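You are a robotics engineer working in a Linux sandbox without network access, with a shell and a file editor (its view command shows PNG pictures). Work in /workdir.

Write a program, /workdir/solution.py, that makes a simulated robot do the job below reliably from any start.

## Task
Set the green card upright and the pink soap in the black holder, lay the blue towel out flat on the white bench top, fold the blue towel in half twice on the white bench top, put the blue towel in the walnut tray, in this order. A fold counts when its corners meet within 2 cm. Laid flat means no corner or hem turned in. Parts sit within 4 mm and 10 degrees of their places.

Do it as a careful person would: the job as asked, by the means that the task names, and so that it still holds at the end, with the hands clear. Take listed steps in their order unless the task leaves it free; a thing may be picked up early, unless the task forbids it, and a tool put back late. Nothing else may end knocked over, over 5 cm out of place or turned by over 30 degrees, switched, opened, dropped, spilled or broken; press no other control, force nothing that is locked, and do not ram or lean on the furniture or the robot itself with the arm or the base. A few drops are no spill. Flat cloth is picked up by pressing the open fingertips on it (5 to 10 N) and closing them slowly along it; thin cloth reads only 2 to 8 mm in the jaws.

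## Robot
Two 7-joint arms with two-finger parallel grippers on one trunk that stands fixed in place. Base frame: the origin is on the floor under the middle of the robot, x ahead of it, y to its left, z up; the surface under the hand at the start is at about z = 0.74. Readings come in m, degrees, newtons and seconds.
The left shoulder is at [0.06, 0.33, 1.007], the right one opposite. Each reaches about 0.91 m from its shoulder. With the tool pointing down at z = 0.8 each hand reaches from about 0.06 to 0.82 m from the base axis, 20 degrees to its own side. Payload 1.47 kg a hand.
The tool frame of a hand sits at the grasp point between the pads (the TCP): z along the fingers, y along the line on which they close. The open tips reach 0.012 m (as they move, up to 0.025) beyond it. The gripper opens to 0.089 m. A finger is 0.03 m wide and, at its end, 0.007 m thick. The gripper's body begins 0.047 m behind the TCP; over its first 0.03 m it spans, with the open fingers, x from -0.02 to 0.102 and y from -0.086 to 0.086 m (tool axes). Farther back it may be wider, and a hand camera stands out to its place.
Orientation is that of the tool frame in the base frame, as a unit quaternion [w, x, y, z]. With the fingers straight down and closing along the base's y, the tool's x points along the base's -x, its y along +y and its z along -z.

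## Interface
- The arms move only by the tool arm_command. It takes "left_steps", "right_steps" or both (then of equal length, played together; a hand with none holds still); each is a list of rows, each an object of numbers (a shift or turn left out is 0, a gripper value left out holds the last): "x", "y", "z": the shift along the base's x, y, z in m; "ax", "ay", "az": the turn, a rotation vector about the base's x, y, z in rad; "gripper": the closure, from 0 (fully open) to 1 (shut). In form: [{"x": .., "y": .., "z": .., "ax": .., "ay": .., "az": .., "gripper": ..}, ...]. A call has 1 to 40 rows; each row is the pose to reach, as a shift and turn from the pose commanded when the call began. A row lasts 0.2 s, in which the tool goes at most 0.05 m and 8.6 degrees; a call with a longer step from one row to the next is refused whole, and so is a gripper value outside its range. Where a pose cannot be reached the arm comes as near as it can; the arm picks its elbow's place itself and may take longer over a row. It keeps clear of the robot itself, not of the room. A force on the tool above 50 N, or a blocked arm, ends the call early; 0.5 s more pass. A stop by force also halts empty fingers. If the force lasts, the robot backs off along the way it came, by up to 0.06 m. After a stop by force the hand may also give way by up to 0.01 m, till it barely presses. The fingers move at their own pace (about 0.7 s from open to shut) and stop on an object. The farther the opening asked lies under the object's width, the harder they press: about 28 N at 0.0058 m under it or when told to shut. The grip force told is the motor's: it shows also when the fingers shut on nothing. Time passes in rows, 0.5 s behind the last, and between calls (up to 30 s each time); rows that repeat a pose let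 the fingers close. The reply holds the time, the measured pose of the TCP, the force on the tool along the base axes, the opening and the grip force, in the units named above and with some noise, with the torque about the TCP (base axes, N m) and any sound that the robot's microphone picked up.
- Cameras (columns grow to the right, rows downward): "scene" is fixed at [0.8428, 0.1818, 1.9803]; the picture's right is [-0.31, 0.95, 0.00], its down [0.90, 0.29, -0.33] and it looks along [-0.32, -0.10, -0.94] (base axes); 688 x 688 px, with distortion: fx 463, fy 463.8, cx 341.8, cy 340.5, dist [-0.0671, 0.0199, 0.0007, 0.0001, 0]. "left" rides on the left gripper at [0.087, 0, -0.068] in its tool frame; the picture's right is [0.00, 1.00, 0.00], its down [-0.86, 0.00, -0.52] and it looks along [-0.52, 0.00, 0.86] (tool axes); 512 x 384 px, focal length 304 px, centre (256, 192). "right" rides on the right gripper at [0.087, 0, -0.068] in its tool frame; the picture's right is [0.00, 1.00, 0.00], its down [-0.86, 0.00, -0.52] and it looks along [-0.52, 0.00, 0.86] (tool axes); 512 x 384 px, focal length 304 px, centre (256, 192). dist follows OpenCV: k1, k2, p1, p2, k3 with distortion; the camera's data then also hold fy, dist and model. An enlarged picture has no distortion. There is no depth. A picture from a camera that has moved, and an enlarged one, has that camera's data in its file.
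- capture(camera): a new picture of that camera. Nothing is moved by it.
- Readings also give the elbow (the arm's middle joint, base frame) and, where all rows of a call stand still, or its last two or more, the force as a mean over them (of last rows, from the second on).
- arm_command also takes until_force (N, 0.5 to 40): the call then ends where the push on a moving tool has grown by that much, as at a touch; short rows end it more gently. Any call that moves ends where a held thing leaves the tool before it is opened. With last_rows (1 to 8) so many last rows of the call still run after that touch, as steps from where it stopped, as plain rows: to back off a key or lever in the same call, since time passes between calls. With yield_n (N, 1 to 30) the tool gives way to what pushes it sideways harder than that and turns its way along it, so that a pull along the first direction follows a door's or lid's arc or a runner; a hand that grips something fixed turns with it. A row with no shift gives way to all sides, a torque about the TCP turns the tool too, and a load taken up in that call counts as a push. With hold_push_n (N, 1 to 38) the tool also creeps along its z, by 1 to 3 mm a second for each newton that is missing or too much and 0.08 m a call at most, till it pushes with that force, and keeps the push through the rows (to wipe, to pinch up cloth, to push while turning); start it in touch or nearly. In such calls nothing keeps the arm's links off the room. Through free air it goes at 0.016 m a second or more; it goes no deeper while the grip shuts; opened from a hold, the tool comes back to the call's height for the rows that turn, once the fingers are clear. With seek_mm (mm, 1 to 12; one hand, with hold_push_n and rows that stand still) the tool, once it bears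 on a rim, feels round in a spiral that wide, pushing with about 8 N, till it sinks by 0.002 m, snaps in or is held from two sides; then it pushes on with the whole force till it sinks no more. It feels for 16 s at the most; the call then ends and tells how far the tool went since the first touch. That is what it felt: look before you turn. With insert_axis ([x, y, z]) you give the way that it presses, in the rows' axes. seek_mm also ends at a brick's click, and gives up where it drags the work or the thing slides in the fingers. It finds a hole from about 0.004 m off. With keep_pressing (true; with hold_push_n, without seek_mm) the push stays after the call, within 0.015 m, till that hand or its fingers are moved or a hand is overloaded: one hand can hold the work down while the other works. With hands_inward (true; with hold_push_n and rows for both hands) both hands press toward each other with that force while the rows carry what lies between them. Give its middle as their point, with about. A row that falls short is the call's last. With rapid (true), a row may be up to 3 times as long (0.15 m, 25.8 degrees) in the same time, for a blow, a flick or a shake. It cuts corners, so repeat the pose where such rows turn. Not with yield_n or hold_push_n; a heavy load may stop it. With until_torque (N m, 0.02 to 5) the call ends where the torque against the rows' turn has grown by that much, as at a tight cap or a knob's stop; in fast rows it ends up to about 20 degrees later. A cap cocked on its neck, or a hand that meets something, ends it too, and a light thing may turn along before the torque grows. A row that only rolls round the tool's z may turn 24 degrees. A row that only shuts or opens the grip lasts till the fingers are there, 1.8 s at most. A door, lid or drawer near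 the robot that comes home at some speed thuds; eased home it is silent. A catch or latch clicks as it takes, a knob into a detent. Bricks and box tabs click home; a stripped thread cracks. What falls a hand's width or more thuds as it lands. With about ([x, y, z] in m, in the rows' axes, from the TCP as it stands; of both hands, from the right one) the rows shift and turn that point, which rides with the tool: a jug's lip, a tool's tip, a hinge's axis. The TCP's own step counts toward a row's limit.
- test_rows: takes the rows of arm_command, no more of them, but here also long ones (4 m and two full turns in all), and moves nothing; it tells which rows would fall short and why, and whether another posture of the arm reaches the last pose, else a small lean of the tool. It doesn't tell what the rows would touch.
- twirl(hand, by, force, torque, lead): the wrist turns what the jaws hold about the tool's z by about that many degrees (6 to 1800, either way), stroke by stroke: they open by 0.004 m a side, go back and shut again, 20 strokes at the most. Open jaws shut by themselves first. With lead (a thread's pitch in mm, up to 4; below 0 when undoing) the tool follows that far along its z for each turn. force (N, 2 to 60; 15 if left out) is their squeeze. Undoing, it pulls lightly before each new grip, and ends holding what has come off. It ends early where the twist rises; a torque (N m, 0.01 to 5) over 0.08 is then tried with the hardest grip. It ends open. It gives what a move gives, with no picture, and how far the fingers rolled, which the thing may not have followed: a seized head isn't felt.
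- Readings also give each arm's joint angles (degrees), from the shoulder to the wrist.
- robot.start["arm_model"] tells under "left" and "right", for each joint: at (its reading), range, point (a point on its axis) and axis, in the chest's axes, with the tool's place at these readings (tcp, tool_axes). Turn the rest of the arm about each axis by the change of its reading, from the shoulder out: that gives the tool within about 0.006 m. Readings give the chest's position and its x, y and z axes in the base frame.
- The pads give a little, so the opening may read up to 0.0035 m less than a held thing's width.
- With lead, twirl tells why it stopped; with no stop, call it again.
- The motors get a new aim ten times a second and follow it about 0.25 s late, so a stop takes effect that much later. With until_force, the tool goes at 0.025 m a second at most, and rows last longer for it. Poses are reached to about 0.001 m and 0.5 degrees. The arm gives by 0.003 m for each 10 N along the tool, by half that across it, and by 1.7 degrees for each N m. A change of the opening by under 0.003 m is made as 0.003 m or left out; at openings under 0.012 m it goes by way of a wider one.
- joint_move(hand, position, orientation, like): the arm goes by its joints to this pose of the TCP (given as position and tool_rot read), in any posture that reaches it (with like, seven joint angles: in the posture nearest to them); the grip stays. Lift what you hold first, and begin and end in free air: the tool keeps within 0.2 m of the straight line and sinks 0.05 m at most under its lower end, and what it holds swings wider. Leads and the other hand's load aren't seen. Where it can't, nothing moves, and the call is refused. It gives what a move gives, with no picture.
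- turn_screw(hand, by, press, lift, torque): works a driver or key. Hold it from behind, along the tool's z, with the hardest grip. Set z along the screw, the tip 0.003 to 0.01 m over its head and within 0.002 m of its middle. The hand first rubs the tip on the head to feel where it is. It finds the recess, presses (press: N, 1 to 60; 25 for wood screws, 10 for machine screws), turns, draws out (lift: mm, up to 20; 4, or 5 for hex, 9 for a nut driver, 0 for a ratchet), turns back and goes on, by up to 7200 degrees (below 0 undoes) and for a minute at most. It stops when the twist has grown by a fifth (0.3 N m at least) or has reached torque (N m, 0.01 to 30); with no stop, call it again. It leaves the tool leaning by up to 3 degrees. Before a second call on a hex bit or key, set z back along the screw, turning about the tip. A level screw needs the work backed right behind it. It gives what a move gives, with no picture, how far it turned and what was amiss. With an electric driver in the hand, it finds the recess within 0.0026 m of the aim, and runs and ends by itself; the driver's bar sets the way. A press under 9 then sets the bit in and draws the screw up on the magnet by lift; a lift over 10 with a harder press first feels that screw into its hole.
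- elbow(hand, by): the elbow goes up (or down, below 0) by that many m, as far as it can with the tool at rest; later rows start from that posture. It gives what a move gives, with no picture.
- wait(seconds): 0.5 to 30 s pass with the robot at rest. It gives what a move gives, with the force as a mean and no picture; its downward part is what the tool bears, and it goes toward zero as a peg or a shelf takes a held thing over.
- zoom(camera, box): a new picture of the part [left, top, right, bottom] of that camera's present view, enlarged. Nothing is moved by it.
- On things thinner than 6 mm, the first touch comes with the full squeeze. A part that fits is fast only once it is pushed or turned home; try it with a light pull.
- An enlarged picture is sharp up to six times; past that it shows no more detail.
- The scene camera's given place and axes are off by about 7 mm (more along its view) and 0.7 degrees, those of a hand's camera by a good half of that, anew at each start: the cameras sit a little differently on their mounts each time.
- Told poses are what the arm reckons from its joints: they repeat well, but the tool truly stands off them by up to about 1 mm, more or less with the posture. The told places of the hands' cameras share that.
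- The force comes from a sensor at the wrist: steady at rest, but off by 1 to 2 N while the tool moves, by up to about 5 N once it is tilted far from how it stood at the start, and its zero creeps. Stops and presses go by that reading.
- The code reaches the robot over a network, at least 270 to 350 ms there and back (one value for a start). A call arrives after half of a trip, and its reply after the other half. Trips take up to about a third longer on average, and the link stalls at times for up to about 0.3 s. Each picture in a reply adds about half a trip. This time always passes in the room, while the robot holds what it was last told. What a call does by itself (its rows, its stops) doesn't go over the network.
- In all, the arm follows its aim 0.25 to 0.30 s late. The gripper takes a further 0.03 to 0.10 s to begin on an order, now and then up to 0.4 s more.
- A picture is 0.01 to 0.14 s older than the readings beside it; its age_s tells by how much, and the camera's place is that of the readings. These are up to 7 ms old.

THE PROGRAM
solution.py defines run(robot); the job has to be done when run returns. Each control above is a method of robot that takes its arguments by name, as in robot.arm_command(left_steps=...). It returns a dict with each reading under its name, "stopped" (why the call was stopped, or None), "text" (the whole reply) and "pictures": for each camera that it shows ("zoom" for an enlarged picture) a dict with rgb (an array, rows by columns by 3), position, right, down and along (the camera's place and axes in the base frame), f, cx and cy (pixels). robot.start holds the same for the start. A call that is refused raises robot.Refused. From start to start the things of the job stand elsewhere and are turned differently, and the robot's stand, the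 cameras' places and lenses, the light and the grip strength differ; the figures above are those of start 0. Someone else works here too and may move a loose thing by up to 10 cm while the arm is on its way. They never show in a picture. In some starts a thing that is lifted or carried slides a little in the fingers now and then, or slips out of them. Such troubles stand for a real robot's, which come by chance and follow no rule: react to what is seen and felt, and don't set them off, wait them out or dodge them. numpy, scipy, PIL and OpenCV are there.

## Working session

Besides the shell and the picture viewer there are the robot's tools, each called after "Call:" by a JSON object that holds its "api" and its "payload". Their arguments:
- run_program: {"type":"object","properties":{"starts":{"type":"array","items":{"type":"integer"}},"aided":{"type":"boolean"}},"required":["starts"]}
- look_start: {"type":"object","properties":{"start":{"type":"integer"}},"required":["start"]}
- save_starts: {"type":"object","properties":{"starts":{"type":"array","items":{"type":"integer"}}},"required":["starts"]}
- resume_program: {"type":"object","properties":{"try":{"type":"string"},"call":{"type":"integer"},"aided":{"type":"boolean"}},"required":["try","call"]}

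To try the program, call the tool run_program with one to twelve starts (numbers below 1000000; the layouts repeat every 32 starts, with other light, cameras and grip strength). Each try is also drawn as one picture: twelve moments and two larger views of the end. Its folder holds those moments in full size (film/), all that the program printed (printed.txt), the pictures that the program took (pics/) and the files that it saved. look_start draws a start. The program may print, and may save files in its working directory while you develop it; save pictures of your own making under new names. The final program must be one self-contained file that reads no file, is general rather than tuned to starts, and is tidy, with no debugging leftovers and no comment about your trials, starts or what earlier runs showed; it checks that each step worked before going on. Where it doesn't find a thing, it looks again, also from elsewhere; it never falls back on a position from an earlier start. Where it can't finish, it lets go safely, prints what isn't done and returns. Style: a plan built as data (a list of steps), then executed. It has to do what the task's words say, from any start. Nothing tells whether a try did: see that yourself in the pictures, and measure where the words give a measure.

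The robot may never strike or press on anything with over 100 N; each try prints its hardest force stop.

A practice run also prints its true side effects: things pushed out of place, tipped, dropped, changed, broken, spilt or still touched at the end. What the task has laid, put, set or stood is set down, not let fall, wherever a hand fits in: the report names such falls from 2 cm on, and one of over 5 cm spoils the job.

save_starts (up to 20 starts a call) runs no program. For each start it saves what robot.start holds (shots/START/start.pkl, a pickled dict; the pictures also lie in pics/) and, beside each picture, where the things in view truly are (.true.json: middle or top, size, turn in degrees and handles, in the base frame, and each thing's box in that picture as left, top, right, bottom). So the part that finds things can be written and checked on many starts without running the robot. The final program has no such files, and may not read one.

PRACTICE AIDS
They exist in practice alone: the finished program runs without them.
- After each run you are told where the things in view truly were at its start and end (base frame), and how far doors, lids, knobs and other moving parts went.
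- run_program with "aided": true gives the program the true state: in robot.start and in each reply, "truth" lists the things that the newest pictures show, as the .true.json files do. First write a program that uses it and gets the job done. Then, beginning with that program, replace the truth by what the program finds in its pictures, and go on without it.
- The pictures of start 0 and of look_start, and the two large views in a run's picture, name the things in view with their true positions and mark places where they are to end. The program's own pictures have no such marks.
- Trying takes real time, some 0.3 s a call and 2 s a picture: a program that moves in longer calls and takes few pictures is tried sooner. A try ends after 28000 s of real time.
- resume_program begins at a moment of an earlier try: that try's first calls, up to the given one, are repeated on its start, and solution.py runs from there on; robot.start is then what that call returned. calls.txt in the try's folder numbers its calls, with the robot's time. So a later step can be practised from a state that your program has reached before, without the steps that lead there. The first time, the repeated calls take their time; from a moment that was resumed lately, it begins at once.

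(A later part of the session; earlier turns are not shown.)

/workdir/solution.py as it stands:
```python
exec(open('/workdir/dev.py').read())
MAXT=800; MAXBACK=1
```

```bash
cd /workdir; wc -l src/*; cat src/j_fold.py
```

```text
   157 src/a_base.py
   238 src/b_rig.py
   208 src/c_view.py
   211 src/d_shape.py
   122 src/e_outline.py
   192 src/f_station.py
   265 src/g_parts.py
   350 src/h_cloth.py
   223 src/i_flat.py
   325 src/j_fold.py
    70 src/k_plan.py
  2361 total


# ---------------------------------------------------------------- folding the towel and putting it away

class Tips(NamedTuple):
    """The open corner of the pile, as a hand that hovers over it sees it."""

    corner: Corner
    top: np.ndarray
    lag: float
    hand: str
    facing: float


class Folder:
    """Folds the near end of the flat towel onto the far end, then its right side onto its left, and puts it in the tray."""

    DRAG = 0.01               # how far a fold draws the lower layers towards the crease
    SPRING = (0.040, 0.062)   # how far an edge springs forward when it is let go, in the first and the second fold
    TILT = 14.0               # with this tilt one fingertip is on the bench and the other on the pile
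    BITE = 0.08               # the opening at which the folded towel is taken
    FLOOR = 0.005             # the height of the tray's floor
    MEET = (0.0195, 0.0175)   # how far apart corners may look that meet, after the first and the second fold
    COVERED = 0.013           # the same for a corner that can no longer be seen
    ALONE = 25.0              # what it costs that one hand makes the second fold
    ENDS = [0, 1, 2, -3, -2, -1]   # of the points along a side, those where the fingers go
    LIFT = [(0.04, 0.075, -10)]
    BEYOND = [(0.21, 0.075, -38)]
    LAY = [(0.1, 0.075, -38), (0.06, 0.045, -35), (0.047, 0.022, -10)]

    def __init__(self, cloth):
        self.cloth, self.rig, self.station, self.eyes = cloth, cloth.rig, cloth.station, cloth.eyes
        self.spring, self.skew, self.overhang, self.gap = self.SPRING[1], np.zeros(2), 0.0, None

    def arch(self, starts, ends, shares, leans):
        """Poses on the arches along which the hands turn cloth over; they come upright on the way, but for `leans`."""
        paths = {h: [] for h in starts}
        for (hand, start), share in product(starts.items(), shares):
            way = ends[hand] - start.position
            position = (start.position + way * (share + (1 - math.cos(math.pi * share)) / 2) / 2
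                        + UP * 0.35 * np.linalg.norm(way) * math.sin(math.pi * share))
            lean = (1 - share) * start.lean + share * leans.get(hand, 0.0)
            paths[hand].append(self.cloth.passable(hand, start.but(position=position, lean=lean)))
        return paths

    def turn_over(self, bases, aim, z, leans):
        """Carries the held edge over to two corners and lets go where `aim` says. Returns the corners as seen on the way."""
        starts = {h: self.rig.pose(h) for h in self.cloth.holding}
        self.rig.go(self.arch(starts, aim(bases), np.linspace(0.1, 0.7, 6), leans), 0.12)
        self.cloth.check_grips()
        bases = self.cloth.close_looks(bases, starts, z, 0.05)
        self.rig.go(self.arch(starts, aim(bases), (0.8, 0.9, 1.0), leans), 0.08)
        self.cloth.check_grips()
        dev_over(self, bases)  # DEV
        self.cloth.let_go(starts)
        self.cloth.layered = True
        return bases

    def pull(self, corners, way):
        """The shift by which the flat towel is drawn in by its near hem, so that the folds are in reach and have room."""
        room, (near_left, near_right, far_right, far_left) = Room(self.station), (corner.tip for corner in corners)
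        space = partial(room.grid.read, room.space)
        cloth = np.linspace(np.linspace(near_left, near_right, 15), np.linspace(far_left, far_right, 15), 21)

        def cost(shift):
            moved, swept = cloth + shift, min(space(cloth + share * shift).min() for share in np.linspace(0.2, 1, 5))
            far, reach = moved[-1, :, 0].max(), np.linalg.norm(moved[10, [-1, 0]] - list(room.shoulders.values()), axis=1)
            return (100 * (max(0.004 - swept, 0) + max(0.19 - moved[0, :, 0].min(), 0) + max(0.05 - room.bench.margin(moved[10]).min(), 0))
                    + 10 * max(0.045 - space(moved[10:, -1][self.ENDS]).min(), 0)
                    + 10 * max(0.02 - space(moved[10:, -1]).min(), 0) + 2 * max(0.03 - space(moved[10:, 0]).min(), 0)
                    + max(far - 0.605, 4 * (0.605 - far)) + 2 * max(reach.max() - 0.72, 0) + abs(shift @ across(way)))

        return min((back * (side * across(way) - way) for back in np.arange(0, 0.25, 0.01) for side in np.linspace(-0.24, 0.24, 13)), key=cost)

    def first_fold(self):
        near_left, near_right, far_right, far_left = corners = self.cloth.sheet(TOP + 0.005)[1]
        hem, way = unit(near_right.tip - near_left.tip), direction(self.cloth.yaw)
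        closer = self.cloth.take_corners({"left": near_left, "right": near_right}, {"left": hem, "right": -hem})
        error = (closer["left"].tip - near_left.tip + closer["right"].tip - near_right.tip) / 2
        log('  align', (error * 1000).round(1))  # DEV
        if np.linalg.norm(error) < 0.018:
            self.station.align(error)
            near_left, near_right, far_right, far_left = corners = [corner.moved(error) for corner in corners]
        span, pull = self.cloth.edge()[2], self.pull(corners, way)
        log('  pull', (pull @ way).round(3), (pull @ across(way)).round(3))  # DEV
        self.rig.go({h: [self.cloth.passable(h, self.rig.pose(h).but(at_height(pull * share, 0.0), z=TOP + 0.025))
                         for share in (0.1, 0.55, 1.0)] for h in HANDS}, 0.15)

        def aim(bases):
            side = unit(bases["left"].tip - bases["right"].tip)
            centre = (bases["left"].tip + bases["right"].tip) / 2 + self.SPRING[0] * across(side)
            return {h: at_height(centre + SIDE[h] * span / 2 * side, TOP + 0.017) for h in HANDS}

        shift = pull - way * self.DRAG
        self.cloth.centre = self.cloth.centre + shift + way * LENGTH / 4
        base = self.turn_over({"left": far_left.moved(shift), "right": far_right.moved(shift)}, aim, TOP + 0.005, {})["left"]
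        self.skew = np.zeros(2)
        top, beyond = self.landing("left", far_left.moved(base.tip - far_left.tip), TOP + 0.008)
        self.skew = np.where(beyond > 0.002, beyond, np.minimum(top + 0.003, 0.0))
        log('  skew', (self.skew * 1000).round(1), (top * 1000).round(1), (beyond * 1000).round(1))  # DEV

    def landing(self, hand, base, z):
        """Where the top layer's tip lies from the corner that it was laid on, and how far any tip stands out beyond that."""
        axes = turn(UP * math.radians(self.cloth.yaw))[:2, :2]
        top, outer = self.cloth.layers(hand, base, z)
        return (top - base.tip) @ axes, np.maximum((outer - base.tip) @ axes, 0.0).max(0)

    def far_pinch(self, depth, near, far):
        """A grip on both layers at the right side of the once folded towel, that far from the open corner."""
        hem = unit(near.tip - far.tip)
        inward = across(-hem)
        return Pinch(far.tip + depth * hem + 0.017 * inward, hem, tilt=self.TILT * inward, height=0.017, sweep=0.021 * inward)

    def near_pinch(self, lean, swing, near, far):
        """The grip by the crease on that side, swung round and leaning away from the other hand."""
        hem = unit(near.tip - far.tip)
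        line = direction(angle_of(-hem) + swing)
        return Pinch(near.tip - 0.028 * hem + 0.018 * across(-hem), line, tilt=lean * line + 0.7 * self.TILT * across(line),
                     height=0.015, sweep=0.021 * across(line))

    @staticmethod
    def last_leans(pinches):
        """The near hand keeps its lean along the held edge."""
        return {h: pinch.hem * (pinch.tilt @ pinch.hem) for h, pinch in list(pinches.items())[1:]}

    def share_out(self, near, far, way):
        """The grip of each hand for the second fold, the far one first, and which way round it is. One hand may have to do."""
        options = []
        choices = [(abs(swing) / 15, {h: partial(self.far_pinch, 0.022), other(h): partial(self.near_pinch, lean, swing)})
                   for h, lean, swing in product(HANDS, range(0, 33, 8), (0, -20, -40, 20))]
        for cost, grips in choices + [(self.ALONE, {h: partial(self.far_pinch, 0.045)}) for h in HANDS]:
            pinches = {h: grip(near, far) for h, grip in grips.items()}
            costs, facings = zip(*(self.cloth.approach(h, pinch) for h, pinch in pinches.items()))
            starts = {h: self.cloth.pose_for(h, pinches[h], facing) for h, facing in zip(grips, facings)}
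            paths = self.arch(starts, {h: start.position + at_height(0.21 * way, 0.04) for h, start in starts.items()},
                              (0.0, 0.5, 1.0), self.last_leans(pinches))
            stages = [dict(zip(grips, poses)) for poses in zip(*paths.values())]
            stages.append({h: self.rig.leaning(h, start.but(z=TOP + 0.13)) for h, start in starts.items()})
            cost += (sum(costs) + sum(self.cloth.effort(h, path[-1]) for h, path in paths.items())
                     + 600 * max(0.035 - min(self.rig.gap(stage, False) for stage in stages), 0)
                     + 40 * max(-min(self.rig.gap(stage) for stage in stages), 0))
            options.append((cost, grips, dict(zip(grips, facings))))
        log('  second fold', [(round(o[0], 1), {h: g.args for h, g in o[1].items()}, o[2]) for o in sorted(options, key=lambda option: option[0])[:1]])  # DEV
        return min(options, key=lambda option: option[0])[1:]

    def second_fold(self):
        self.cloth.make_room(self.right_side()[self.ENDS], 0.028)
        near_left, near_right, far_right, far_left = self.cloth.sheet(TOP + 0.01)[1]
        way = across(direction(self.cloth.yaw))
        grips, facings = self.share_out(near_right, far_right, way)
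        far, near = next(iter(grips)), other(next(iter(grips)))
        for enough in (0.0068, 0.0058, 0.0):
            self.cloth.hover({h: grip(near_right, far_right) for h, grip in grips.items()}, facings)
            ends = self.cloth.close_looks({near: near_right, far: far_right}, grips, TOP + 0.008, needed=far)
            pinches = {h: grip(ends[near], ends[far]) for h, grip in grips.items()}
            self.cloth.pinch(pinches, facings)
            if min(map(self.rig.opening, grips)) > enough:
                break
            self.cloth.unpinch(pinches)
        depth = (pinches[far].place - ends[far].tip) @ pinches[far].hem - 0.002
        depths = {far: depth, near: depth + self.cloth.edge()[2]}

        def aim(bases):
            hem = unit(bases[near].tip - bases[far].tip)
            return {h: at_height(bases[far].tip + depths[h] * hem + self.spring * across(hem), TOP + 0.06) for h in grips}

        shift = way * self.DRAG / 2
        self.cloth.centre = self.cloth.centre + shift + way * WIDTH / 4
        bases = {near: near_left.moved(shift), far: far_left.moved(shift)}
        self.overhang, self.gap = 1.0, None
        base = self.turn_over(bases, aim, TOP + 0.01, self.last_leans(pinches))[far]
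        top, beyond = self.landing(far, far_left.moved(base.tip - far_left.tip), TOP + 0.015)
        self.overhang = np.linalg.norm(np.maximum(beyond + np.abs(self.skew) - (0.008, 0.002), 0.0))
        log('  overhang %.1f' % (self.overhang * 1000), (top * 1000).round(1), (beyond * 1000).round(1))  # DEV
        self.spring += np.clip(beyond[1] - 0.004 if beyond[1] > 0.003 else top[1] + 0.01, -0.01, 0.016) / 2
        if self.overhang < self.COVERED:
            self.even_out()

    def stroke(self, top, floor):
        """Where the open fingertips bear on the top layer, whose tip is given."""
        along = direction(self.cloth.yaw)
        return Pinch(top - 0.027 * along - 0.034 * across(along), -along, 0.042, 4.0, height=floor + 0.018)

    def inspect(self, floor, corner=None):
        """Looks at the pile's open corner from close by: how far its tips are apart, and how far the top one stays behind."""
        corner, way = corner or self.cloth.sheet(TOP + floor + 0.018)[1][3], across(direction(self.cloth.yaw))
        _, facing, hand = min((*self.cloth.approach(h, self.stroke(corner.tip, floor)), h) for h in HANDS)
        self.gap = None
        self.cloth.hover({hand: self.stroke(corner.tip - 0.01 * way, floor)}, {hand: facing})
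        top, outer = self.cloth.layers(hand, corner, TOP + floor + 0.018)
        self.gap = distance_matrix([top, *outer], outer).max()
        return Tips(corner.moved(outer[1] - corner.tip), top, ((outer - top) @ way).max(), hand, facing)

    def smooth(self, tips, floor, enough):
        """Walks the top layer out to the open corner with two fingertips, in strokes, till it follows no further."""
        for _ in range(4):
            if tips.lag < enough:
                break
            step = min(tips.lag - 0.003, 0.016) * across(direction(self.cloth.yaw))
            self.cloth.walk(tips.hand, self.stroke(tips.top, floor), tips.facing, step)
            last, tips = tips, self.inspect(floor, tips.corner)
            if tips.lag > last.lag - 0.0015:
                break
        return tips

    def even_out(self):
        """Lets the top layer catch up: strokes it, and lifts the pile by its crease to lay it down again a little aside."""
        def aside(towel):
            return towel @ Frame.level((0.0, -step, 0.0), 0)

        def fits(step):
            path = crease - (step + 0.02) * across(direction(self.cloth.yaw))
            return min(room.grid.read(room.space, path).min(), room.bench.margin(path).min()) > 0.02

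        tips, room = self.inspect(0.0), Room(self.station)
        if tips.lag > 0.022:
            tips = self.smooth(tips, 0.0, 0.018)
        for limit in (0.014, 0.015, 0.016, 0.017):
            if not limit < self.gap < 0.027:
                return
            crease = self.right_side()
            step = next(filter(fits, (0.065, 0.052, 0.04)), None)
            if not step:
                self.smooth(self.inspect(0.0), 0.0, 0.0135)
                return
            hand, towel = self.take_crease(aside, self.LAY)
            self.rig.go({hand: self.carrying(hand, self.cloth.holding[hand], towel, self.LIFT)}, 0.12)
            self.lay(hand, aside(towel))
            self.inspect(0.0)

    def shaped(self, sides, z):
        """The corners of a towel with a plain top and with its near, right, far and left side of these lengths, else None."""
        outline, corners = self.cloth.sheet(z)
        tips = np.array([corner.tip for corner in corners])
        lengths, filled = np.linalg.norm(tips - np.roll(tips, -1, 0), axis=1), outline.area / cv2.contourArea(tips.astype(np.float32))
        log('  sides', (lengths * 1000).round(1), 'filled %.3f yaw %.0f' % (filled, self.cloth.yaw), tips.mean(0).round(3))  # DEV
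        dev_measure(self, tips)  # DEV
        log('  plain', outline.plain)  # DEV
        return corners if np.all(np.abs(lengths - sides) < 0.021) and 0.94 < filled < 1.16 and outline.plain else None

    def folded_once(self):
        """Whether the first fold is good, and leaves room for the fingers beside it."""
        corners = self.shaped((0.295, 0.215, 0.3, 0.215), TOP + 0.01)
        if not corners:
            return False
        for corner in corners[2:]:
            top, outer = self.cloth.layers("scene", corner, TOP + 0.01)
            if distance_matrix([top, *outer], outer).max() > self.MEET[0]:
                return False
        room = Room(self.station)
        return not self.cloth.tray_slid or room.grid.read(room.space, self.right_side()[self.ENDS]).min() > 0.018

    def right_side(self):
        _, near, far, _ = self.cloth.sheet(TOP + 0.01)[1]
        return np.linspace(near.tip, far.tip, 12)

    def folded_twice(self, floor=0.0):
        if self.overhang > self.COVERED or not self.shaped((0.14, 0.21, 0.14, 0.215), TOP + floor + 0.018):
            return False
        if self.gap is None:
            self.inspect(floor)
        return self.gap < self.MEET[1]

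    def crease_pinch(self, towel):
        """The grip on the middle of the second crease: one finger holds the pile down while the other pushes the crease up."""
        along, inward = towel.axes[:2, :2].T
        return Pinch(towel.origin[:2] + (self.BITE / 2 - 0.008) * inward, -along, self.BITE, 10.0,
                     self.TILT * inward, 0.015, (self.BITE - 0.02) / 2 * inward)

    def bed(self, towel):
        """Where the middle of the crease is to lie in the tray."""
        tray = self.station.where(TRAY)
        return Frame.level(tray.origin, towel.yaw + wrap(tray.yaw - towel.yaw, 180)) @ Frame.level((0.0, 0.008 - WIDTH / 4, 0.0), 0)

    def carrying(self, hand, facing, towel, stops):
        """Poses of the hand that holds the crease, each by its distance from the place of the crease, its height and its lean."""
        return [self.rig.leaning(hand, Pose(towel.outward((0.0, y, z)), towel.yaw + facing - 180, lean * towel.axes[:2, 1]),
                                 towel.axes[:2, 0]) for y, z, lean in stops]

    def take_crease(self, bed, stops):
        """Pinches all layers at the second crease, with the hand that best carries it to a bed. Returns the hand and the crease."""
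        _, near, far, _ = (corner.tip for corner in self.cloth.sheet(TOP + 0.015)[1])
        towel, options = Frame.level(at_height((near + far) / 2, TOP), angle_of(far - near)), []
        for hand in HANDS:
            cost, facing = self.cloth.approach(hand, self.crease_pinch(towel))
            path = self.carrying(hand, facing, towel, self.LIFT) + self.carrying(hand, facing, bed(towel), stops)
            options.append((cost + sum(self.cloth.effort(hand, pose) for pose in path) + 3 * (hand == "left"), hand, facing))
        log('  carrier', options)  # DEV
        _, hand, facing = min(options)
        self.cloth.hover({hand: self.crease_pinch(towel)}, {hand: facing})
        outline = Outline(self.eyes.look(hand), towel.origin, 0.08, TOP + 0.015)
        edge = towel.inward(np.insert(outline.border[outline.known], 2, TOP, axis=1))
        edge = edge[(np.abs(edge[:, 0]) < 0.04) & (np.abs(edge[:, 1]) < 0.025), 1]
        if len(edge) < 8:
            raise Trouble("the towel's crease is not where it was")
        towel.origin += np.median(edge) * towel.axes[:, 1]
        self.gap = None
        self.cloth.pinch({hand: self.crease_pinch(towel)}, {hand: facing})
        if self.rig.opening(hand) < 0.012:
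            self.cloth.unpinch({hand: self.crease_pinch(towel)})
            raise Trouble("the fingers hold only some of the layers")
        return hand, towel

    def lay(self, hand, bed, approach=()):
        """Lays the pile down, crease last; the fingers lean so that the hanging layers do not shift."""
        self.rig.go({hand: self.carrying(hand, self.cloth.holding[hand], bed, [*approach, *self.LAY])}, 0.08)
        self.cloth.check_grips()
        self.cloth.centre, self.cloth.yaw = bed.outward((0.0, WIDTH / 4, 0.0))[:2], bed.yaw
        self.cloth.unpinch({hand: self.crease_pinch(bed)})

    def put_away(self):
        hand, towel = self.take_crease(self.bed, self.BEYOND + self.LAY)
        path = partial(self.carrying, hand, self.cloth.holding[hand])
        self.rig.go({hand: path(towel, self.LIFT) + path(self.bed(towel), self.BEYOND)}, 0.12)
        self.cloth.check_grips()
        self.station.look_again(TRAY)
        self.lay(hand, self.bed(towel), self.BEYOND)
        self.smooth(self.inspect(self.FLOOR), self.FLOOR, 0.015)

    def in_tray(self):
        self.station.look_again(TRAY)
        border = np.insert(self.cloth.look(TOP + 0.02).border, 2, TOP, axis=1)
        over = (np.abs(self.station.where(TRAY).inward(border)) - TRAY.size / 2)[:, :2].max()
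        log('  over the rim', round(over * 1000, 1))  # DEV
        return over < 0.006 and self.folded_twice(self.FLOOR)
```

```bash
cd /workdir; cat src/h_cloth.py
```

```text
# ---------------------------------------------------------------- handling cloth

SIDE = {"left": 1, "right": -1}


class Room:
    """The free part of the bench."""

    def __init__(self, station):
        self.bench = station.bench
        self.shoulders = {h: chain.shoulder[:2] for h, chain in station.rig.chain.items()}
        self.grid = grid = Grid(self.bench.low - 0.4, self.bench.high + 0.3, 0.004)
        cells = np.insert(grid.places(np.ones(grid.shape, bool)), 2, TOP, axis=1)
        clutter = KDTree(np.vstack([station.clutter, (9, 9)])).query(cells[:, :2], distance_upper_bound=0.02)[0] < 0.01
        holder, tray = (np.all(np.abs(station.where(shape).inward(cells)[:, :2]) < shape.size[:2] / 2 + extra, axis=1)
                        for shape, extra in ((HOLDER, 0.006), (TRAY, 0.0)))
        self.space, self.headroom = self.distances(clutter | holder | tray), self.distances(clutter | holder)

    def distances(self, taken):
        taken = ndimage.binary_fill_holes(taken.reshape(self.grid.shape))
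        return (ndimage.distance_transform_edt(~taken) - ndimage.distance_transform_edt(taken)) * self.grid.cell

    def apart(self, places):
        """How far the arms, seen from above, keep from each other with the hands at these places."""
        gaps = []
        for hand in HANDS:
            arm, point = places[hand] - self.shoulders[hand], places[other(hand)] - self.shoulders[hand]
            share = np.clip(np.sum(arm * point, 1) / np.sum(arm * arm, 1), 0.0, 1.0)
            crossed = (SIDE[hand] * (arm[:, 0] * point[:, 1] - arm[:, 1] * point[:, 0]) > 0) & (share < 1)
            gaps.append(np.linalg.norm(point - share[:, None] * arm, axis=1) * np.where(crossed, -1, 1))
        return np.min(gaps, axis=0)

    def site(self, length, widths, reaches, pairs=(), yaws=range(-45, 46, 5), overhang=0.0, bare=()):
        """The best place for a patch of cloth with these widths along its length, after its cost.

        Each of `reaches` is a hand, a point of the patch and how far from the shoulder that may lie at most;
        each of `pairs` gives points at which the two hands have to be at once. The back end may overhang the bench.
        Where `bare` is given, only these points have to lie on the bare bench, and the rest may lie over the tray."""
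        patch = np.array(list(product(np.linspace(-0.5, 0.5, 13), repeat=2)))
        patch *= np.column_stack([np.full(len(patch), length), np.interp(patch[:, 0], np.linspace(-0.5, 0.5, len(widths)), widths)])
        centres = self.bench.low + np.array(list(product(np.arange(0.08, 0.42, 0.01), np.arange(0.3, 1.05, 0.01))))
        centres = centres[self.grid.read(self.space, centres) > 0.4 * self.grid.read(self.space, centres).max()]
        options = []
        for yaw in yaws:
            axes = turn(UP * math.radians(yaw))[:2, :2]
            points = centres[:, None] + patch @ axes.T
            space = self.grid.read(self.space, points).min(1)
            margin = self.bench.margin(points[:, patch[:, 0] >= overhang - length / 2]).min(1)
            cost = 3 * np.maximum(0.06 - space, 0) + 0.002 * abs(wrap(yaw, 180)) + 4 * np.maximum(0.29 - points[..., 0].min(1), 0)
            if bare:
                space = self.grid.read(self.headroom, points).min(1) - 0.01
            for point in bare:
                space = np.minimum(space, self.grid.read(self.space, centres + axes @ point) - 0.06)
                margin = np.minimum(margin, self.bench.margin(centres + axes @ point) - 0.05)
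            cost += (100 * np.maximum(0.008 - space, 0) + 400 * np.maximum(-0.01 - space, 0)
                     + 100 * np.maximum(0.015 - margin, 0) + 3 * np.maximum(0.05 - margin, 0))
            for hand, point, limit in reaches:
                reach = np.linalg.norm(centres + axes @ point - self.shoulders[hand], axis=1)
                cost += 2 * np.maximum(reach - limit + 0.1, 0) + 25 * np.abs(reach - np.clip(reach, 0.29, limit))
            for pair in pairs:
                cost += 15 * np.maximum(0.2 - self.apart({h: centres + axes @ point for h, point in pair.items()}), 0)
            options.append((cost.min(), yaw, centres[cost.argmin()]))
        cost, yaw, centre = min(options, key=lambda option: option[0])
        return cost, Frame.level(at_height(centre, TOP), yaw)


class Pinch:
    """Where and how cloth is taken. The fingers close across `hem`, which points from the grip along the held edge.

    The hand shifts by `sweep` while they close, so that one finger can stand still."""

    def __init__(self, place, hem, opening=0.05, force=8.0, tilt=(0.0, 0.0), height=0.008, sweep=(0.0, 0.0)):
        self.place, self.hem, self.tilt, self.sweep = (np.array(v, float) for v in (place, hem, tilt, sweep))
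        self.opening, self.force, self.height = opening, force, height

    @classmethod
    def at(cls, corner, along):
        """Across the one of a corner's hems that runs nearest to `along`."""
        hem, side = sorted(corner.edges, key=lambda edge: -edge @ along)
        return cls(corner.tip + 0.019 * hem + 0.021 * side, hem)


class Cloth:
    """Sees, pinches, carries and lays the towel."""

    def __init__(self, station):
        self.station, self.rig, self.eyes = station, station.rig, station.eyes
        self.holding = station.pinching
        self.centre, self.yaw = None, 0.0
        self.tray_slid = self.layered = False

    def make_room(self, points, wanted):
        """Slides the tray a little aside, but only once, where it is nearer to these points than is wanted. Returns whether."""
        tray = self.station.where(TRAY)
        local = tray.inward(np.insert(points, 2, TOP, axis=1))[:, :2]
        way, room = -np.sign(local[:, 1].mean()) * tray.axes[:, 1], Room(self.station)
        log('  tray gap', np.linalg.norm(np.maximum(np.abs(local) - TRAY.size[:2] / 2, 0), axis=1).min())  # DEV
        if (self.tray_slid or np.linalg.norm(np.maximum(np.abs(local) - TRAY.size[:2] / 2, 0), axis=1).min() > wanted
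                or room.grid.read(room.headroom, TRAY.points(tray) + 0.04 * way).min() < 0.005):
            return False

        def fingers():
            return Pinch((self.station.where(TRAY).origin + 0.065 * way)[:2], way[:2], 0.07, height=0.005)

        _, facing, hand = min((*self.approach(h, fingers()), h) for h in HANDS)
        self.hover({hand: fingers()}, {hand: facing})
        self.station.look_again(TRAY)
        pose = self.pose_for(hand, fingers(), facing)
        self.rig.go({hand: [pose.but(UP * 0.03)]})
        if not self.rig.move({hand: [pose]}, 0.025, until_force=4):
            self.tray_slid = True
            self.rig.go({hand: [self.rig.leaning(hand, pose.but(shift * way), way[:2]) for shift in (0.06, 0.045)]}, 0.04)
        self.rig.rise([hand], TOP + 0.14)
        self.station.survey()
        return True

    def park(self, but=(), back=0.0):
        self.station.park([h for h in HANDS if h not in self.holding and h not in but], back)

    def look(self, z=TOP + 0.005):
        """The towel's silhouette in the scene camera, with the free hands out of the way."""
        self.park()
        for _ in range(3):
            if self.centre is None:
                self.centre = self.find()
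            view = self.eyes.look("scene", self.station.level_points(self.centre - 0.27, self.centre + 0.27, 2))
            outline = Outline(view, self.centre, 0.36, z)
            dev_outline(self, view, outline)  # DEV
            if outline.area < 0.008:
                self.centre = None
                continue
            self.centre = (outline.border.min(0) + outline.border.max(0)) / 2
            if view.inside(view.project(np.insert(outline.border, 2, TOP, axis=1)), 3).mean() > 0.97:
                break
        if self.centre is None:
            raise Trouble("the blue towel is not to be seen")
        self.station.heap = outline.points[::9]
        return outline

    def sheet(self, z):
        """The silhouette of the flat or folded towel, and its corners."""
        outline = self.look(z)
        corners = outline.sheet(self.yaw)
        self.yaw = angle_of(corners[2].tip + corners[3].tip - corners[0].tip - corners[1].tip)
        return outline, corners

    def find(self):
        bench = self.station.bench
        for back in (0.0, 0.1):
            self.park(back=back)
            outline = Outline(self.eyes.look("scene"), (bench.low + bench.high) / 2, 0.72)
            if outline.area > 0.008:
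                return outline.points.mean(0)
        raise Trouble("the blue towel is not to be seen")

    def pose_for(self, hand, pinch, facing):
        """The open fingertips just over the cloth, both equally high unless the pinch has a tilt."""
        pose = Pose(at_height(pinch.place, TOP + pinch.height), angle_of(pinch.hem) + facing, pinch.tilt, pinch.opening)
        pose = self.rig.leaning(hand, pose, pinch.hem)
        return pose.but(UP * 0.012 * abs(pose.axes[2, 0]), opening=pinch.opening)

    def passable(self, hand, pose):
        """The pose, leaning as the arm needs it and raised over what stands on the bench."""
        obstacles = self.station.obstacles()
        for lift in np.arange(0.0, 0.06, 0.004):
            raised = self.rig.leaning(hand, pose.but(UP * lift))
            if raised.clearance(obstacles, 0.05) > 0.008:
                break
        if lift: log('  raised', hand, lift)  # DEV
        return raised

    def effort(self, hand, pose):
        roll = abs(self.rig.roll(hand, pose))
        return (roll / 180 + 0.3 * max(roll - 160, 0) + 10 * (roll > 172) + (np.linalg.norm(pose.lean) / 14) ** 2
                + 2000 * self.rig.chain[hand].overreach(pose.position, pose.lean))

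    def approach(self, hand, pinch):
        """The better way round for the hand at a pinch, after its cost; above 10 it is not to be had."""
        options, obstacles = [], self.station.obstacles()
        for facing in (180, 0):
            pose = self.pose_for(hand, pinch, facing)
            cost = (self.effort(hand, pose) + (facing == 0) + 1500 * max(0.008 - pose.clearance(obstacles, pinch.opening), 0)
                    + 500 * max(0.022 - self.station.bench.margin(pinch.place), 0))
            options.append((cost + (self.hindrance({hand: pose}) if other(hand) in self.holding else 0.0), facing))
        return min(options)

    def hindrance(self, poses):
        """What it costs that the arms come close to each other at these poses, or over them."""
        return 250 * max(0.05 - min(self.rig.gap({h: pose.but(UP * z) for h, pose in poses.items()}) for z in (0.0, 0.11)), 0)

    def crowding(self, pinches):
        return self.hindrance({h: self.pose_for(h, pinch, self.approach(h, pinch)[1]) for h, pinch in pinches.items()})

    def close_look(self, hand, corner, z=TOP + 0.005, within=0.035):
        """A corner as the hand's camera shows it, or None where it is not near its expected place."""
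        view = self.eyes.look(hand, self.station.level_points(corner.tip - within - 0.04, corner.tip + within + 0.04, 2))
        outline = Outline(view, corner.tip, within + 0.065, z)
        near = [c for c in outline.corners if np.linalg.norm(c.tip - corner.tip) < within and c.inward @ corner.inward > 0.85]
        dev_corner(self, hand, view, outline, corner, near)  # DEV
        return near[0] if near else None

    def close_looks(self, corners, hands, z, within=0.035, needed=None):
        """Two corners as these hands' cameras show them; one that is not seen has moved with the other."""
        seen = {h: self.close_look(h, corner, z, within) if h in hands else None for h, corner in corners.items()}
        if not (seen[needed] if needed else any(seen.values())):
            raise Trouble("a corner of the towel is not where it was")
        return {h: seen[h] or corner.moved(seen[other(h)].tip - corners[other(h)].tip) for h, corner in corners.items()}

    def layers(self, camera, corner, z):
        """At a corner of the folded towel: the tip of the top layer, and the tips that stand out furthest."""
        middle = corner.tip + 0.025 * corner.inward
        view = self.eyes.look(camera, self.station.level_points(middle - 0.075, middle + 0.075, 2))
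        top, outer = Outline(view, middle, 0.1, z).layers(corner.inward)
        dev_layers(self, camera, view, corner, z, top, outer)  # DEV
        return top, outer

    def hover(self, pinches, facings):
        self.park(but=pinches)
        self.rig.travel({h: self.pose_for(h, p, facings[h]).but(z=TOP + 0.1, opening=p.opening) for h, p in pinches.items()})

    def take_corners(self, corners, hems):
        """Hovers over corners, looks at them closely and pinches each across a hem. Returns them as last seen."""
        pinches = {h: Pinch.at(corner, hems[h]) for h, corner in corners.items()}
        facings = {h: self.approach(h, pinch)[1] for h, pinch in pinches.items()}
        self.hover(pinches, facings)
        closer = {h: self.close_look(h, corner) for h, corner in corners.items()}
        if not all(closer.values()):
            raise Trouble("a corner of the towel is not where it was")
        self.pinch({h: Pinch.at(corner, hems[h]) for h, corner in closer.items()}, facings)
        return closer

    def pinch(self, pinches, facings, feel=False):
        """Lowers the open fingertips, presses them on the cloth and closes them slowly."""
        poses = {h: self.pose_for(h, pinch, facings[h]) for h, pinch in pinches.items()}
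        above = {h: self.rig.leaning(h, pose.but(z=TOP + 0.06, opening=pose.opening)) for h, pose in poses.items()}
        self.rig.go({h: [above[h]] + [poses[h]] * (not feel) for h in poses}, 0.12)
        if feel:
            self.rig.move({h: [pose] for h, pose in poses.items()}, 0.025, until_force=3)
        shares = np.r_[np.zeros(4), np.linspace(0, 1, 10 if any(p.sweep.any() for p in pinches.values()) else 4)[1:]]
        rows = {h: [self.rig.pose(h).but(at_height(p.sweep * min(1.1 * share, 1), 0.0), opening=p.opening * (1 - share))
                    for share in shares] for h, p in pinches.items()}
        self.holding.update(facings)
        self.rig.play(rows, hold_push_n=max(p.force for p in pinches.values()))
        show(self.rig, 'pinched lean %s' % [round(np.linalg.norm(p.lean)) for p in poses.values()])  # DEV
        self.check_grips()

    def walk(self, hand, pinch, facing, step):
        """Presses the open fingertips on the top layer and moves it by a step, first with one finger, then with the other."""
        pose, shares = self.pose_for(hand, pinch, facing), np.r_[np.zeros(3), np.linspace(0, 1, 11), 1.0]
        self.rig.go({hand: [pose]}, 0.12)
        self.rig.play({hand: [pose.but(at_height(step * share, 0.0), opening=pinch.opening - np.linalg.norm(step) * (1 - abs(1 - 2 * share)))
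                              for share in shares]}, hold_push_n=pinch.force)
        self.rig.rise([hand], TOP + 0.1, 0.1)

    def empty_hands(self):
        return [h for h in self.holding if self.rig.opening(h) < 0.0018]

    def check_grips(self):
        if self.empty_hands():
            raise Trouble("the fingers hold no cloth")

    def let_go(self, hands):
        self.leave({h: [self.rig.pose(h).but(opening=0.05)] * 2 for h in hands})

    def leave(self, paths):
        """Opens the hands along these paths and lifts them."""
        if paths:
            self.rig.play(self.rig.sample(paths, 0.048))
            for hand in paths:
                self.holding.pop(hand, None)
            self.rig.rise(paths, TOP + 0.14)

    def unpinch(self, pinches):
        """Lets go the way the cloth was taken."""
        self.leave({h: [self.rig.pose(h).but(at_height(-share * p.sweep, 0.0), opening=p.opening - 2 * (1 - share) * np.linalg.norm(p.sweep))
                        for share in (0.25, 0.5, 0.75, 1.0, 1.0, 1.0)] for h, p in pinches.items()})

    def sweep_off(self, ways):
        """Lets go of an edge, and strokes it flat along each hand's way with the rear fingertip just over the cloth."""
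        paths = {h: [] for h in ways}
        for (hand, way), reach in product(ways.items(), (0.02, 0.062)):
            pose = self.passable(hand, self.rig.pose(hand).but(reach * way, z=TOP + 0.008, lean=(0.0, 0.0)))
            paths[hand].append(pose.but(UP * (np.abs(pose.axes[2, :2]) @ (0.012, 0.025)), opening=0.04))
        self.leave(paths)

    def put_down(self):
        """Lowers whatever cloth is held onto free bench and lets go of it."""
        self.let_go(self.empty_hands())
        for twist in (0, 0, 90):
            if not self.holding or self.edge()[0][2] < TOP + 0.05 and self.station.bench.margin(self.edge()[0]) > 0.02:
                break
            try:
                self.park()
                site = Room(self.station).site(0.34, [0.3], [(h, (0.1, SIDE[h] * 0.1), 0.66) for h in self.holding])[1]
                self.rig.rise(self.holding, TOP + 0.11)
                self.rig.raise_elbows(self.holding)
                self.centre = site.origin[:2]
                self.carry(site, [(-0.05, 0.35), (0.1, 0.035)], 0.2 * (len(self.holding) - 1), twist)
            except Trouble:
                self.let_go(self.empty_hands() or list(self.holding)[1:])
        self.let_go(self.holding)

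    def edge(self):
        """The middle, direction and span of what the hands hold."""
        places = [self.rig.position(h) for h in HANDS if h in self.holding]
        line = places[0] - places[-1]
        return np.mean(places, 0), wrap(angle_of(line) - 90), np.linalg.norm(line[:2])

    def path(self, stops, twist=0.0):
        """The holding hands' poses through these stops: each a middle, a direction and a span of the held edge."""
        middle, yaw, span = self.edge()
        last, line = np.r_[middle, yaw if len(self.holding) == 2 else stops[0][1], span], []
        for index, (middle, yaw, span) in enumerate(stops):
            stop = np.r_[middle, yaw, span]
            count = math.ceil(max(np.linalg.norm((stop - last)[:3]) / 0.085, abs(stop[3] - last[3]) / 20, 1))
            line += [(last + share * (stop - last), (1 - share) * (index == 0)) for share in np.linspace(0, 1, count + 1)[1:]]
            last = stop
        paths = {}
        for hand, facing in self.holding.items():
            places = [stop[:3] + at_height(SIDE[hand] * stop[4] / 2 * across(direction(stop[3])), 0.0) for stop, _ in line]
            azimuths = np.array([self.rig.chain[hand].azimuth(place) for place in places])
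            rolls = np.array([stop[3] for stop, _ in line]) - 90 * SIDE[hand] + facing + twist - azimuths
            rolls = np.unwrap(np.r_[self.rig.roll(hand, self.rig.pose(hand)), rolls], period=360)
            rolls = np.clip(rolls[1:] + (rolls[0] - rolls[1]) * np.array([lag for _, lag in line]), -160, 160)
            paths[hand] = [self.passable(hand, Pose(*pose)) for pose in zip(places, azimuths + rolls)]
        return paths

    def carry(self, site, stops, span=0.0, twist=0.0):
        """Takes the held edge along a site's middle line, through stops given by their place along it and height."""
        for dodge in (0, 40, -40):
            paths = self.path([(site.outward((x, 0.0, z)), wrap(site.yaw, 180), span) for x, z in stops], twist + dodge)
            if min(self.rig.gap(dict(zip(paths, poses)), False) for poses in zip(*paths.values())) > 0.008:
                break
        self.rig.go(paths, 0.22)
        self.check_grips()

    def raise_grips(self, z=TOP + 0.11):
        self.rig.go({h: [self.rig.leaning(h, self.rig.pose(h).but(z=max(z, self.rig.position(h)[2])))] for h in self.holding}, 0.15)
        self.rig.raise_elbows(self.holding)
        self.check_grips()

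    def stretch(self, limit):
        """Draws the hands apart till the cloth is taut. Returns the span."""
        middle, yaw, _ = self.edge()
        stopped = self.rig.move(self.path([(middle, yaw, limit)]), 0.025, until_force=2)
        show(self.rig, f'stretched {self.edge()[2]:.3f}')  # DEV
        self.check_grips()
        return self.edge()[2] if stopped else limit
```

```bash
cd /workdir; cat src/i_flat.py
```

```text
# ---------------------------------------------------------------- laying the towel out

class Spreader:
    """Lays the towel out flat: it finds its way to the two corners of a short hem, lifts them and draws the rest out."""

    SHORT, LONG = 0.31, 0.44   # the most that the grips on a short and on a long hem are apart
    HALF = np.array([LENGTH, WIDTH]) / 2

    def __init__(self, cloth):
        self.cloth, self.rig, self.station = cloth, cloth.rig, cloth.station
        self.twists = cycle((0, 70, -70, 180))
        self.doubts, self.failed = {}, []
        self.room = self.site = self.trails = self.anchor = None

    def choose_site(self):
        self.room = Room(self.station)
        self.trails = {h: self.trail_site(h) for h in HANDS}
        reaches = [(h, (end * (LENGTH / 2 - 0.04), SIDE[h] * 0.13), limit) for h in HANDS for end, limit in ((1, 0.82), (-1, 0.72))]
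        cost, self.site = self.room.site(LENGTH, [WIDTH], reaches)
        log('  flat site', round(cost, 2), self.site.origin[:2].round(2), round(self.site.yaw))  # DEV

    def trail_site(self, anchor):
        """Where one hand can draw the towel out behind it so that the other gets at its corners, after the cost."""
        free = other(anchor)
        reaches = [(anchor, (0.21, 0.0), 0.68), (anchor, (-0.25, 0.0), 0.8), (free, (0.2, 0.0), 0.76), (free, (0.02, 0.0), 0.72)]
        pairs = [{anchor: (-0.25, 0.0), free: point} for point in ((0.02, 0.06), (0.02, -0.06), (0.2, 0.0))]
        return self.room.site(0.52, [0.1, 0.24, 0.24], reaches, pairs, range(-180, 180, 10), 0.09)

    def wide_site(self, anchor, span):
        """Where the hands can lay a long hem or a diagonal so that the free hand then gets at the next corner, after the cost."""
        widths, options = [0.24 if span > self.LONG else span + 0.04, span + 0.04], []
        for way in (-1, 1):
            ends = [{h: (x, SIDE[h] * way * span / 2) for h in HANDS} for x in (-0.19, 0.13)]
            corner = (-0.1, SIDE[anchor] * way * (widths[0] / 2 - 0.02))
            reaches = [(h, end[h], limit) for h in HANDS for end, limit in zip(ends, (0.85, 0.8))] + [(other(anchor), corner, 0.77)]
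            yaws = np.arange(-60, 61, 10) + 90 * (1 - way)
            bare = [corner, ends[1][anchor]] if span < self.LONG else [corner]
            options.append(self.room.site(0.29, widths, reaches, ends + [{**ends[1], other(anchor): corner}], yaws, bare=bare))
        return min(options, key=lambda option: option[0])

    def cost(self, hand, corner, along):
        tried = sum(np.linalg.norm(place - corner.tip) < 0.012 for place in self.failed)
        return self.cloth.approach(hand, Pinch.at(corner, along))[0] + corner.doubt + 3 * tried

    def take(self, corners, hems):
        self.anchor = next(iter(self.cloth.holding), None)
        self.failed += [corner.tip for corner in corners.values()]
        self.doubts.update({h: corner.doubt for h, corner in corners.items()})
        self.doubts.update({h: corner.doubt for h, corner in self.cloth.take_corners(corners, hems).items()})
        self.cloth.raise_grips()
        self.failed.clear()
        dev_held(self.cloth)  # DEV

    def take_pair(self, outline):
        """Takes two free corners, if there are such; best those that a whole short hem joins."""
        options = []
        for left, right in product([c for c in outline.corners if c.doubt < 2.5], repeat=2):
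            span, along = np.linalg.norm(right.tip - left.tip), unit(right.tip - left.tip)
            if span > 0.19 and along[1] < 0.4:
                corners, hems = {"left": left, "right": right}, {"left": along, "right": -along}
                cost = (sum(self.cost(h, corners[h], hems[h]) + corners[h].doubt + 10 * (1 - (corners[h].edges @ hems[h]).max())
                            for h in HANDS) + 3 * (1 + along[1]) + 80 * max(0.28 - span, 0) + 3 * (span > self.SHORT)
                        + self.cloth.crowding({h: Pinch.at(corners[h], hems[h]) for h in HANDS}))
                options += [(cost + 8 * (span > self.SHORT), corners, hems)] * int(cost < 16)
                log('  pair', round(cost, 1), round(span, 2))  # DEV
        if options:
            self.take(*min(options, key=lambda option: option[0])[1:])
        return bool(options)

    def handicap(self, hand):
        """How much worse this hand is placed than the other to draw the towel out."""
        return 2 * max(self.trails[hand][0] - self.trails[other(hand)][0], 0)

    def take_on_top(self, pinches):
        """Makes the handiest of these pinches on top of the heap. Returns the hand."""
        options = [(*self.cloth.approach(h, pinch), h, pinch) for h in HANDS for pinch in pinches]
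        _, facing, hand, pinch = min(options, key=lambda option: option[0] + self.handicap(option[2]))
        self.cloth.hover({hand: pinch}, {hand: facing})
        self.cloth.pinch({hand: pinch}, {hand: facing}, feel=True)
        return hand

    def peel(self):
        """Takes the top layer alone at the open corner of a folded towel."""
        self.cloth.layered = False
        corner = self.cloth.sheet(TOP + 0.012)[1][3]
        tip = self.cloth.layers("scene", corner, TOP + 0.015)[0]
        hand = self.take_on_top([Pinch(tip + 0.02 * hem + 0.026 * side, hem, 0.04, 5.0) for hem, side in permutations(corner.edges)])
        self.doubts[hand] = 1.0
        self.cloth.raise_grips()
        dev_held(self.cloth)  # DEV

    def take_first(self, outline):
        """Takes a free corner, if there is one."""
        options = [(self.cost(h, c, hem) + self.handicap(h), h, c, hem) for h in HANDS for c in outline.corners for hem in c.edges]
        cost, hand, corner, hem = min(options, key=lambda option: option[0], default=(99, None, None, None))
        if cost < 10:
            self.take({hand: corner}, {hand: hem})
        return cost < 10

    def take_second(self, outline, reach=1.0, limit=17):
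        """Takes another corner with the free hand, best one that a short hem joins to the held one."""
        anchor, = self.cloth.holding
        hand, held, options = other(anchor), self.rig.position(anchor)[:2], []
        for corner in outline.corners:
            span = np.linalg.norm(held - corner.tip)
            for hem in corner.edges if 0.16 < span < reach and corner.doubt < 5 else []:
                joined = hem @ unit(held - corner.tip) > 0.85
                cost = corner.doubt + 2 * (not joined) + 4 * (span > self.SHORT) + 60 * max(0.225 - span, 0)
                options.append((cost + self.cost(hand, corner, hem), corner, hem))
        cost, corner, hem = min(options, key=lambda option: option[0], default=(99, None, None))
        dev_trail(self.cloth, outline, 'second')  # DEV
        log('  second', round(cost, 1), np.round([o[0] for o in options], 1))  # DEV
        if cost < limit:
            self.take({hand: corner}, {hand: hem})
        return cost < limit

    def haul(self, outline):
        """Draws the heap to where both hands get at it, and so also changes its shape."""
        goal = self.room.site(0.34, [0.3], [(h, (0.1, 0.0), 0.68) for h in HANDS])[1].origin[:2]
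        depth = ndimage.distance_transform_edt(outline.mask) * outline.grid.cell
        places = outline.grid.places((depth > 0.025) & (depth < 0.035))
        middle = outline.points.mean(0)
        way = goal - middle if np.linalg.norm(goal - middle) > 0.05 else direction(np.random.uniform(0, 360)) * 0.08
        hand = self.take_on_top([Pinch(places[np.argmax(places @ way)], direction(angle), 0.06) for angle in (0, 45, 90, 135)])
        pose = self.rig.pose(hand).but(lean=(0.0, 0.0))
        self.rig.go({hand: [self.rig.leaning(hand, pose.but(at_height(way * share, 0.0), z=TOP + z))
                            for share, z in ((0.1, 0.07), (0.9, 0.07), (1.0, 0.03))]}, 0.15)
        self.cloth.let_go([hand])

    def trail(self):
        """Lets the towel hang from one corner and draws it out over the bench."""
        anchor, = self.cloth.holding
        site = self.trails[anchor][1]
        self.cloth.park()
        self.cloth.raise_grips()
        self.cloth.carry(site, [(0.21, 0.55), (0.2, 0.5), (-0.2, 0.08), (-0.25, 0.04)], twist=next(self.twists) * -SIDE[anchor])
        self.cloth.centre = site.origin[:2]

    def hang(self):
        """Lifts the two held corners and finds out how far apart they are."""
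        start = max(-0.29, 0.2 - self.site.origin[0])
        self.cloth.carry(self.site, [(-0.1, 0.3), (start, 0.46)], float(np.clip(self.cloth.edge()[2] - 0.02, 0.2, 0.36)))
        return self.cloth.stretch(0.5)

    def lay_wide(self, span):
        """Lays a long hem or a diagonal down, so that the other corners show. Keeps one end of all but a whole long hem."""
        sites = {h: self.wide_site(h, span) for h in HANDS}
        kept = min(HANDS, key=lambda h: sites[h][0] + self.doubts[h] + 2 * (h == self.anchor))
        log('  wide', kept, self.anchor, {h: (round(c, 1), s.origin[:2].round(2).tolist(), round(s.yaw)) for h, (c, s) in sites.items()})  # DEV
        site, drop = sites[kept][1], 0.27 if span < self.LONG else 0.23
        stops = [(-0.17, 0.4), (-0.19, drop + 0.01), (-0.1, drop - 0.025), (-0.04, drop - 0.08), (0.09, 0.06), (0.13, 0.016)]
        self.cloth.carry(site, stops, span - 0.01)
        self.cloth.centre = site.origin[:2]
        if 0.35 < span < 0.42:
            return self.cloth.sweep_off({h: site.axes[:, 0] for h in HANDS})
        self.cloth.let_go([other(kept)])
        outline = self.cloth.look()
        spare = sum(corner.doubt < 1 for corner in outline.corners) > 1
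        if not self.take_second(outline, self.SHORT, 7 if spare else 14) and (spare or self.handicap(kept) > 4):
            self.cloth.let_go([kept])

    def draw_out(self, span):
        """Draws the towel, held by a short hem, away from the robot onto the bench; its lower hem meets the top trailing."""
        ways = {h: self.site.axes[:, 0] for h in HANDS}
        if span < 0.25 and self.anchor:   # the older grip lies across the long hem
            self.cloth.holding[self.anchor] -= 90 * SIDE[self.anchor]
            ways[self.anchor] = SIDE[self.anchor] * self.site.axes[:, 1]
            log('  turned', self.anchor)  # DEV
        start, end = self.site.inward(self.cloth.edge()[0])[0], LENGTH / 2 - 0.045
        stops = [(start + 0.01, 0.43), (start + 0.12, 0.395), (start + 0.2, 0.33), (end - 0.05, 0.06), (end, 0.014)]
        self.cloth.carry(self.site, stops, span - 0.006)
        self.cloth.sweep_off(ways)
        self.cloth.centre, self.cloth.yaw = self.site.origin[:2], wrap(self.site.yaw, 180)

    def advance(self):
        """One move towards a flat towel, by what the hands hold. Returns whether it ended with the towel drawn out."""
        if self.cloth.layered:
            self.peel()
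        elif not self.cloth.holding:
            outline = self.cloth.look()
            if not self.take_pair(outline) and not self.take_first(outline):
                self.haul(outline)
        elif len(self.cloth.holding) == 1:
            self.trail()
            self.take_second(self.cloth.look())
        else:
            span = self.hang()
            if span < 0.285:
                self.draw_out(span)
                return True
            self.lay_wide(span)
        return False

    def lies_flat(self):
        outline, corners = self.cloth.sheet(TOP + 0.005)
        tips = np.array([corner.tip for corner in corners])
        spans = np.linalg.norm(tips[[0, 1, 2, 3, 0, 1]] - tips[[1, 2, 3, 0, 2, 3]], axis=1)
        full = np.array([WIDTH, LENGTH] * 2 + [math.hypot(WIDTH, LENGTH)] * 2)
        scale = np.clip(np.median(spans / full), 0.985, 1.015)
        filled = outline.area / cv2.contourArea(tips.astype(np.float32))
        log('  flat?', ((spans / scale - full) * 1000).round(), round(scale, 3), round(filled, 3))  # DEV
        dev_measure(self, tips)  # DEV
        return np.all(np.abs(spans / scale - full) < 0.015) and 0.96 < filled < 1.04

    def spread(self):
        self.choose_site()
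        if self.cloth.make_room(self.site.outward(self.station.level_points(-self.HALF, self.HALF) - UP * TOP)[:, :2], 0.022):
            self.choose_site()
        troubles = 0
        for _ in range(12):
            try:
                if self.advance():
                    return
                troubles = 0
            except Trouble as trouble:
                show(self.rig, f'trouble {trouble}')  # DEV
                troubles += 1
                self.cloth.let_go(self.cloth.empty_hands())
                if troubles > 1:
                    self.cloth.put_down()
        raise Trouble("no short hem of the towel could be taken")
```

```bash
cd /workdir; printf "exec(open('/workdir/dev.py').read())\nMAXT=950; MAXBACK=2\n" > solution.py; cp -r src src_v5
```

```text
(no output)
```

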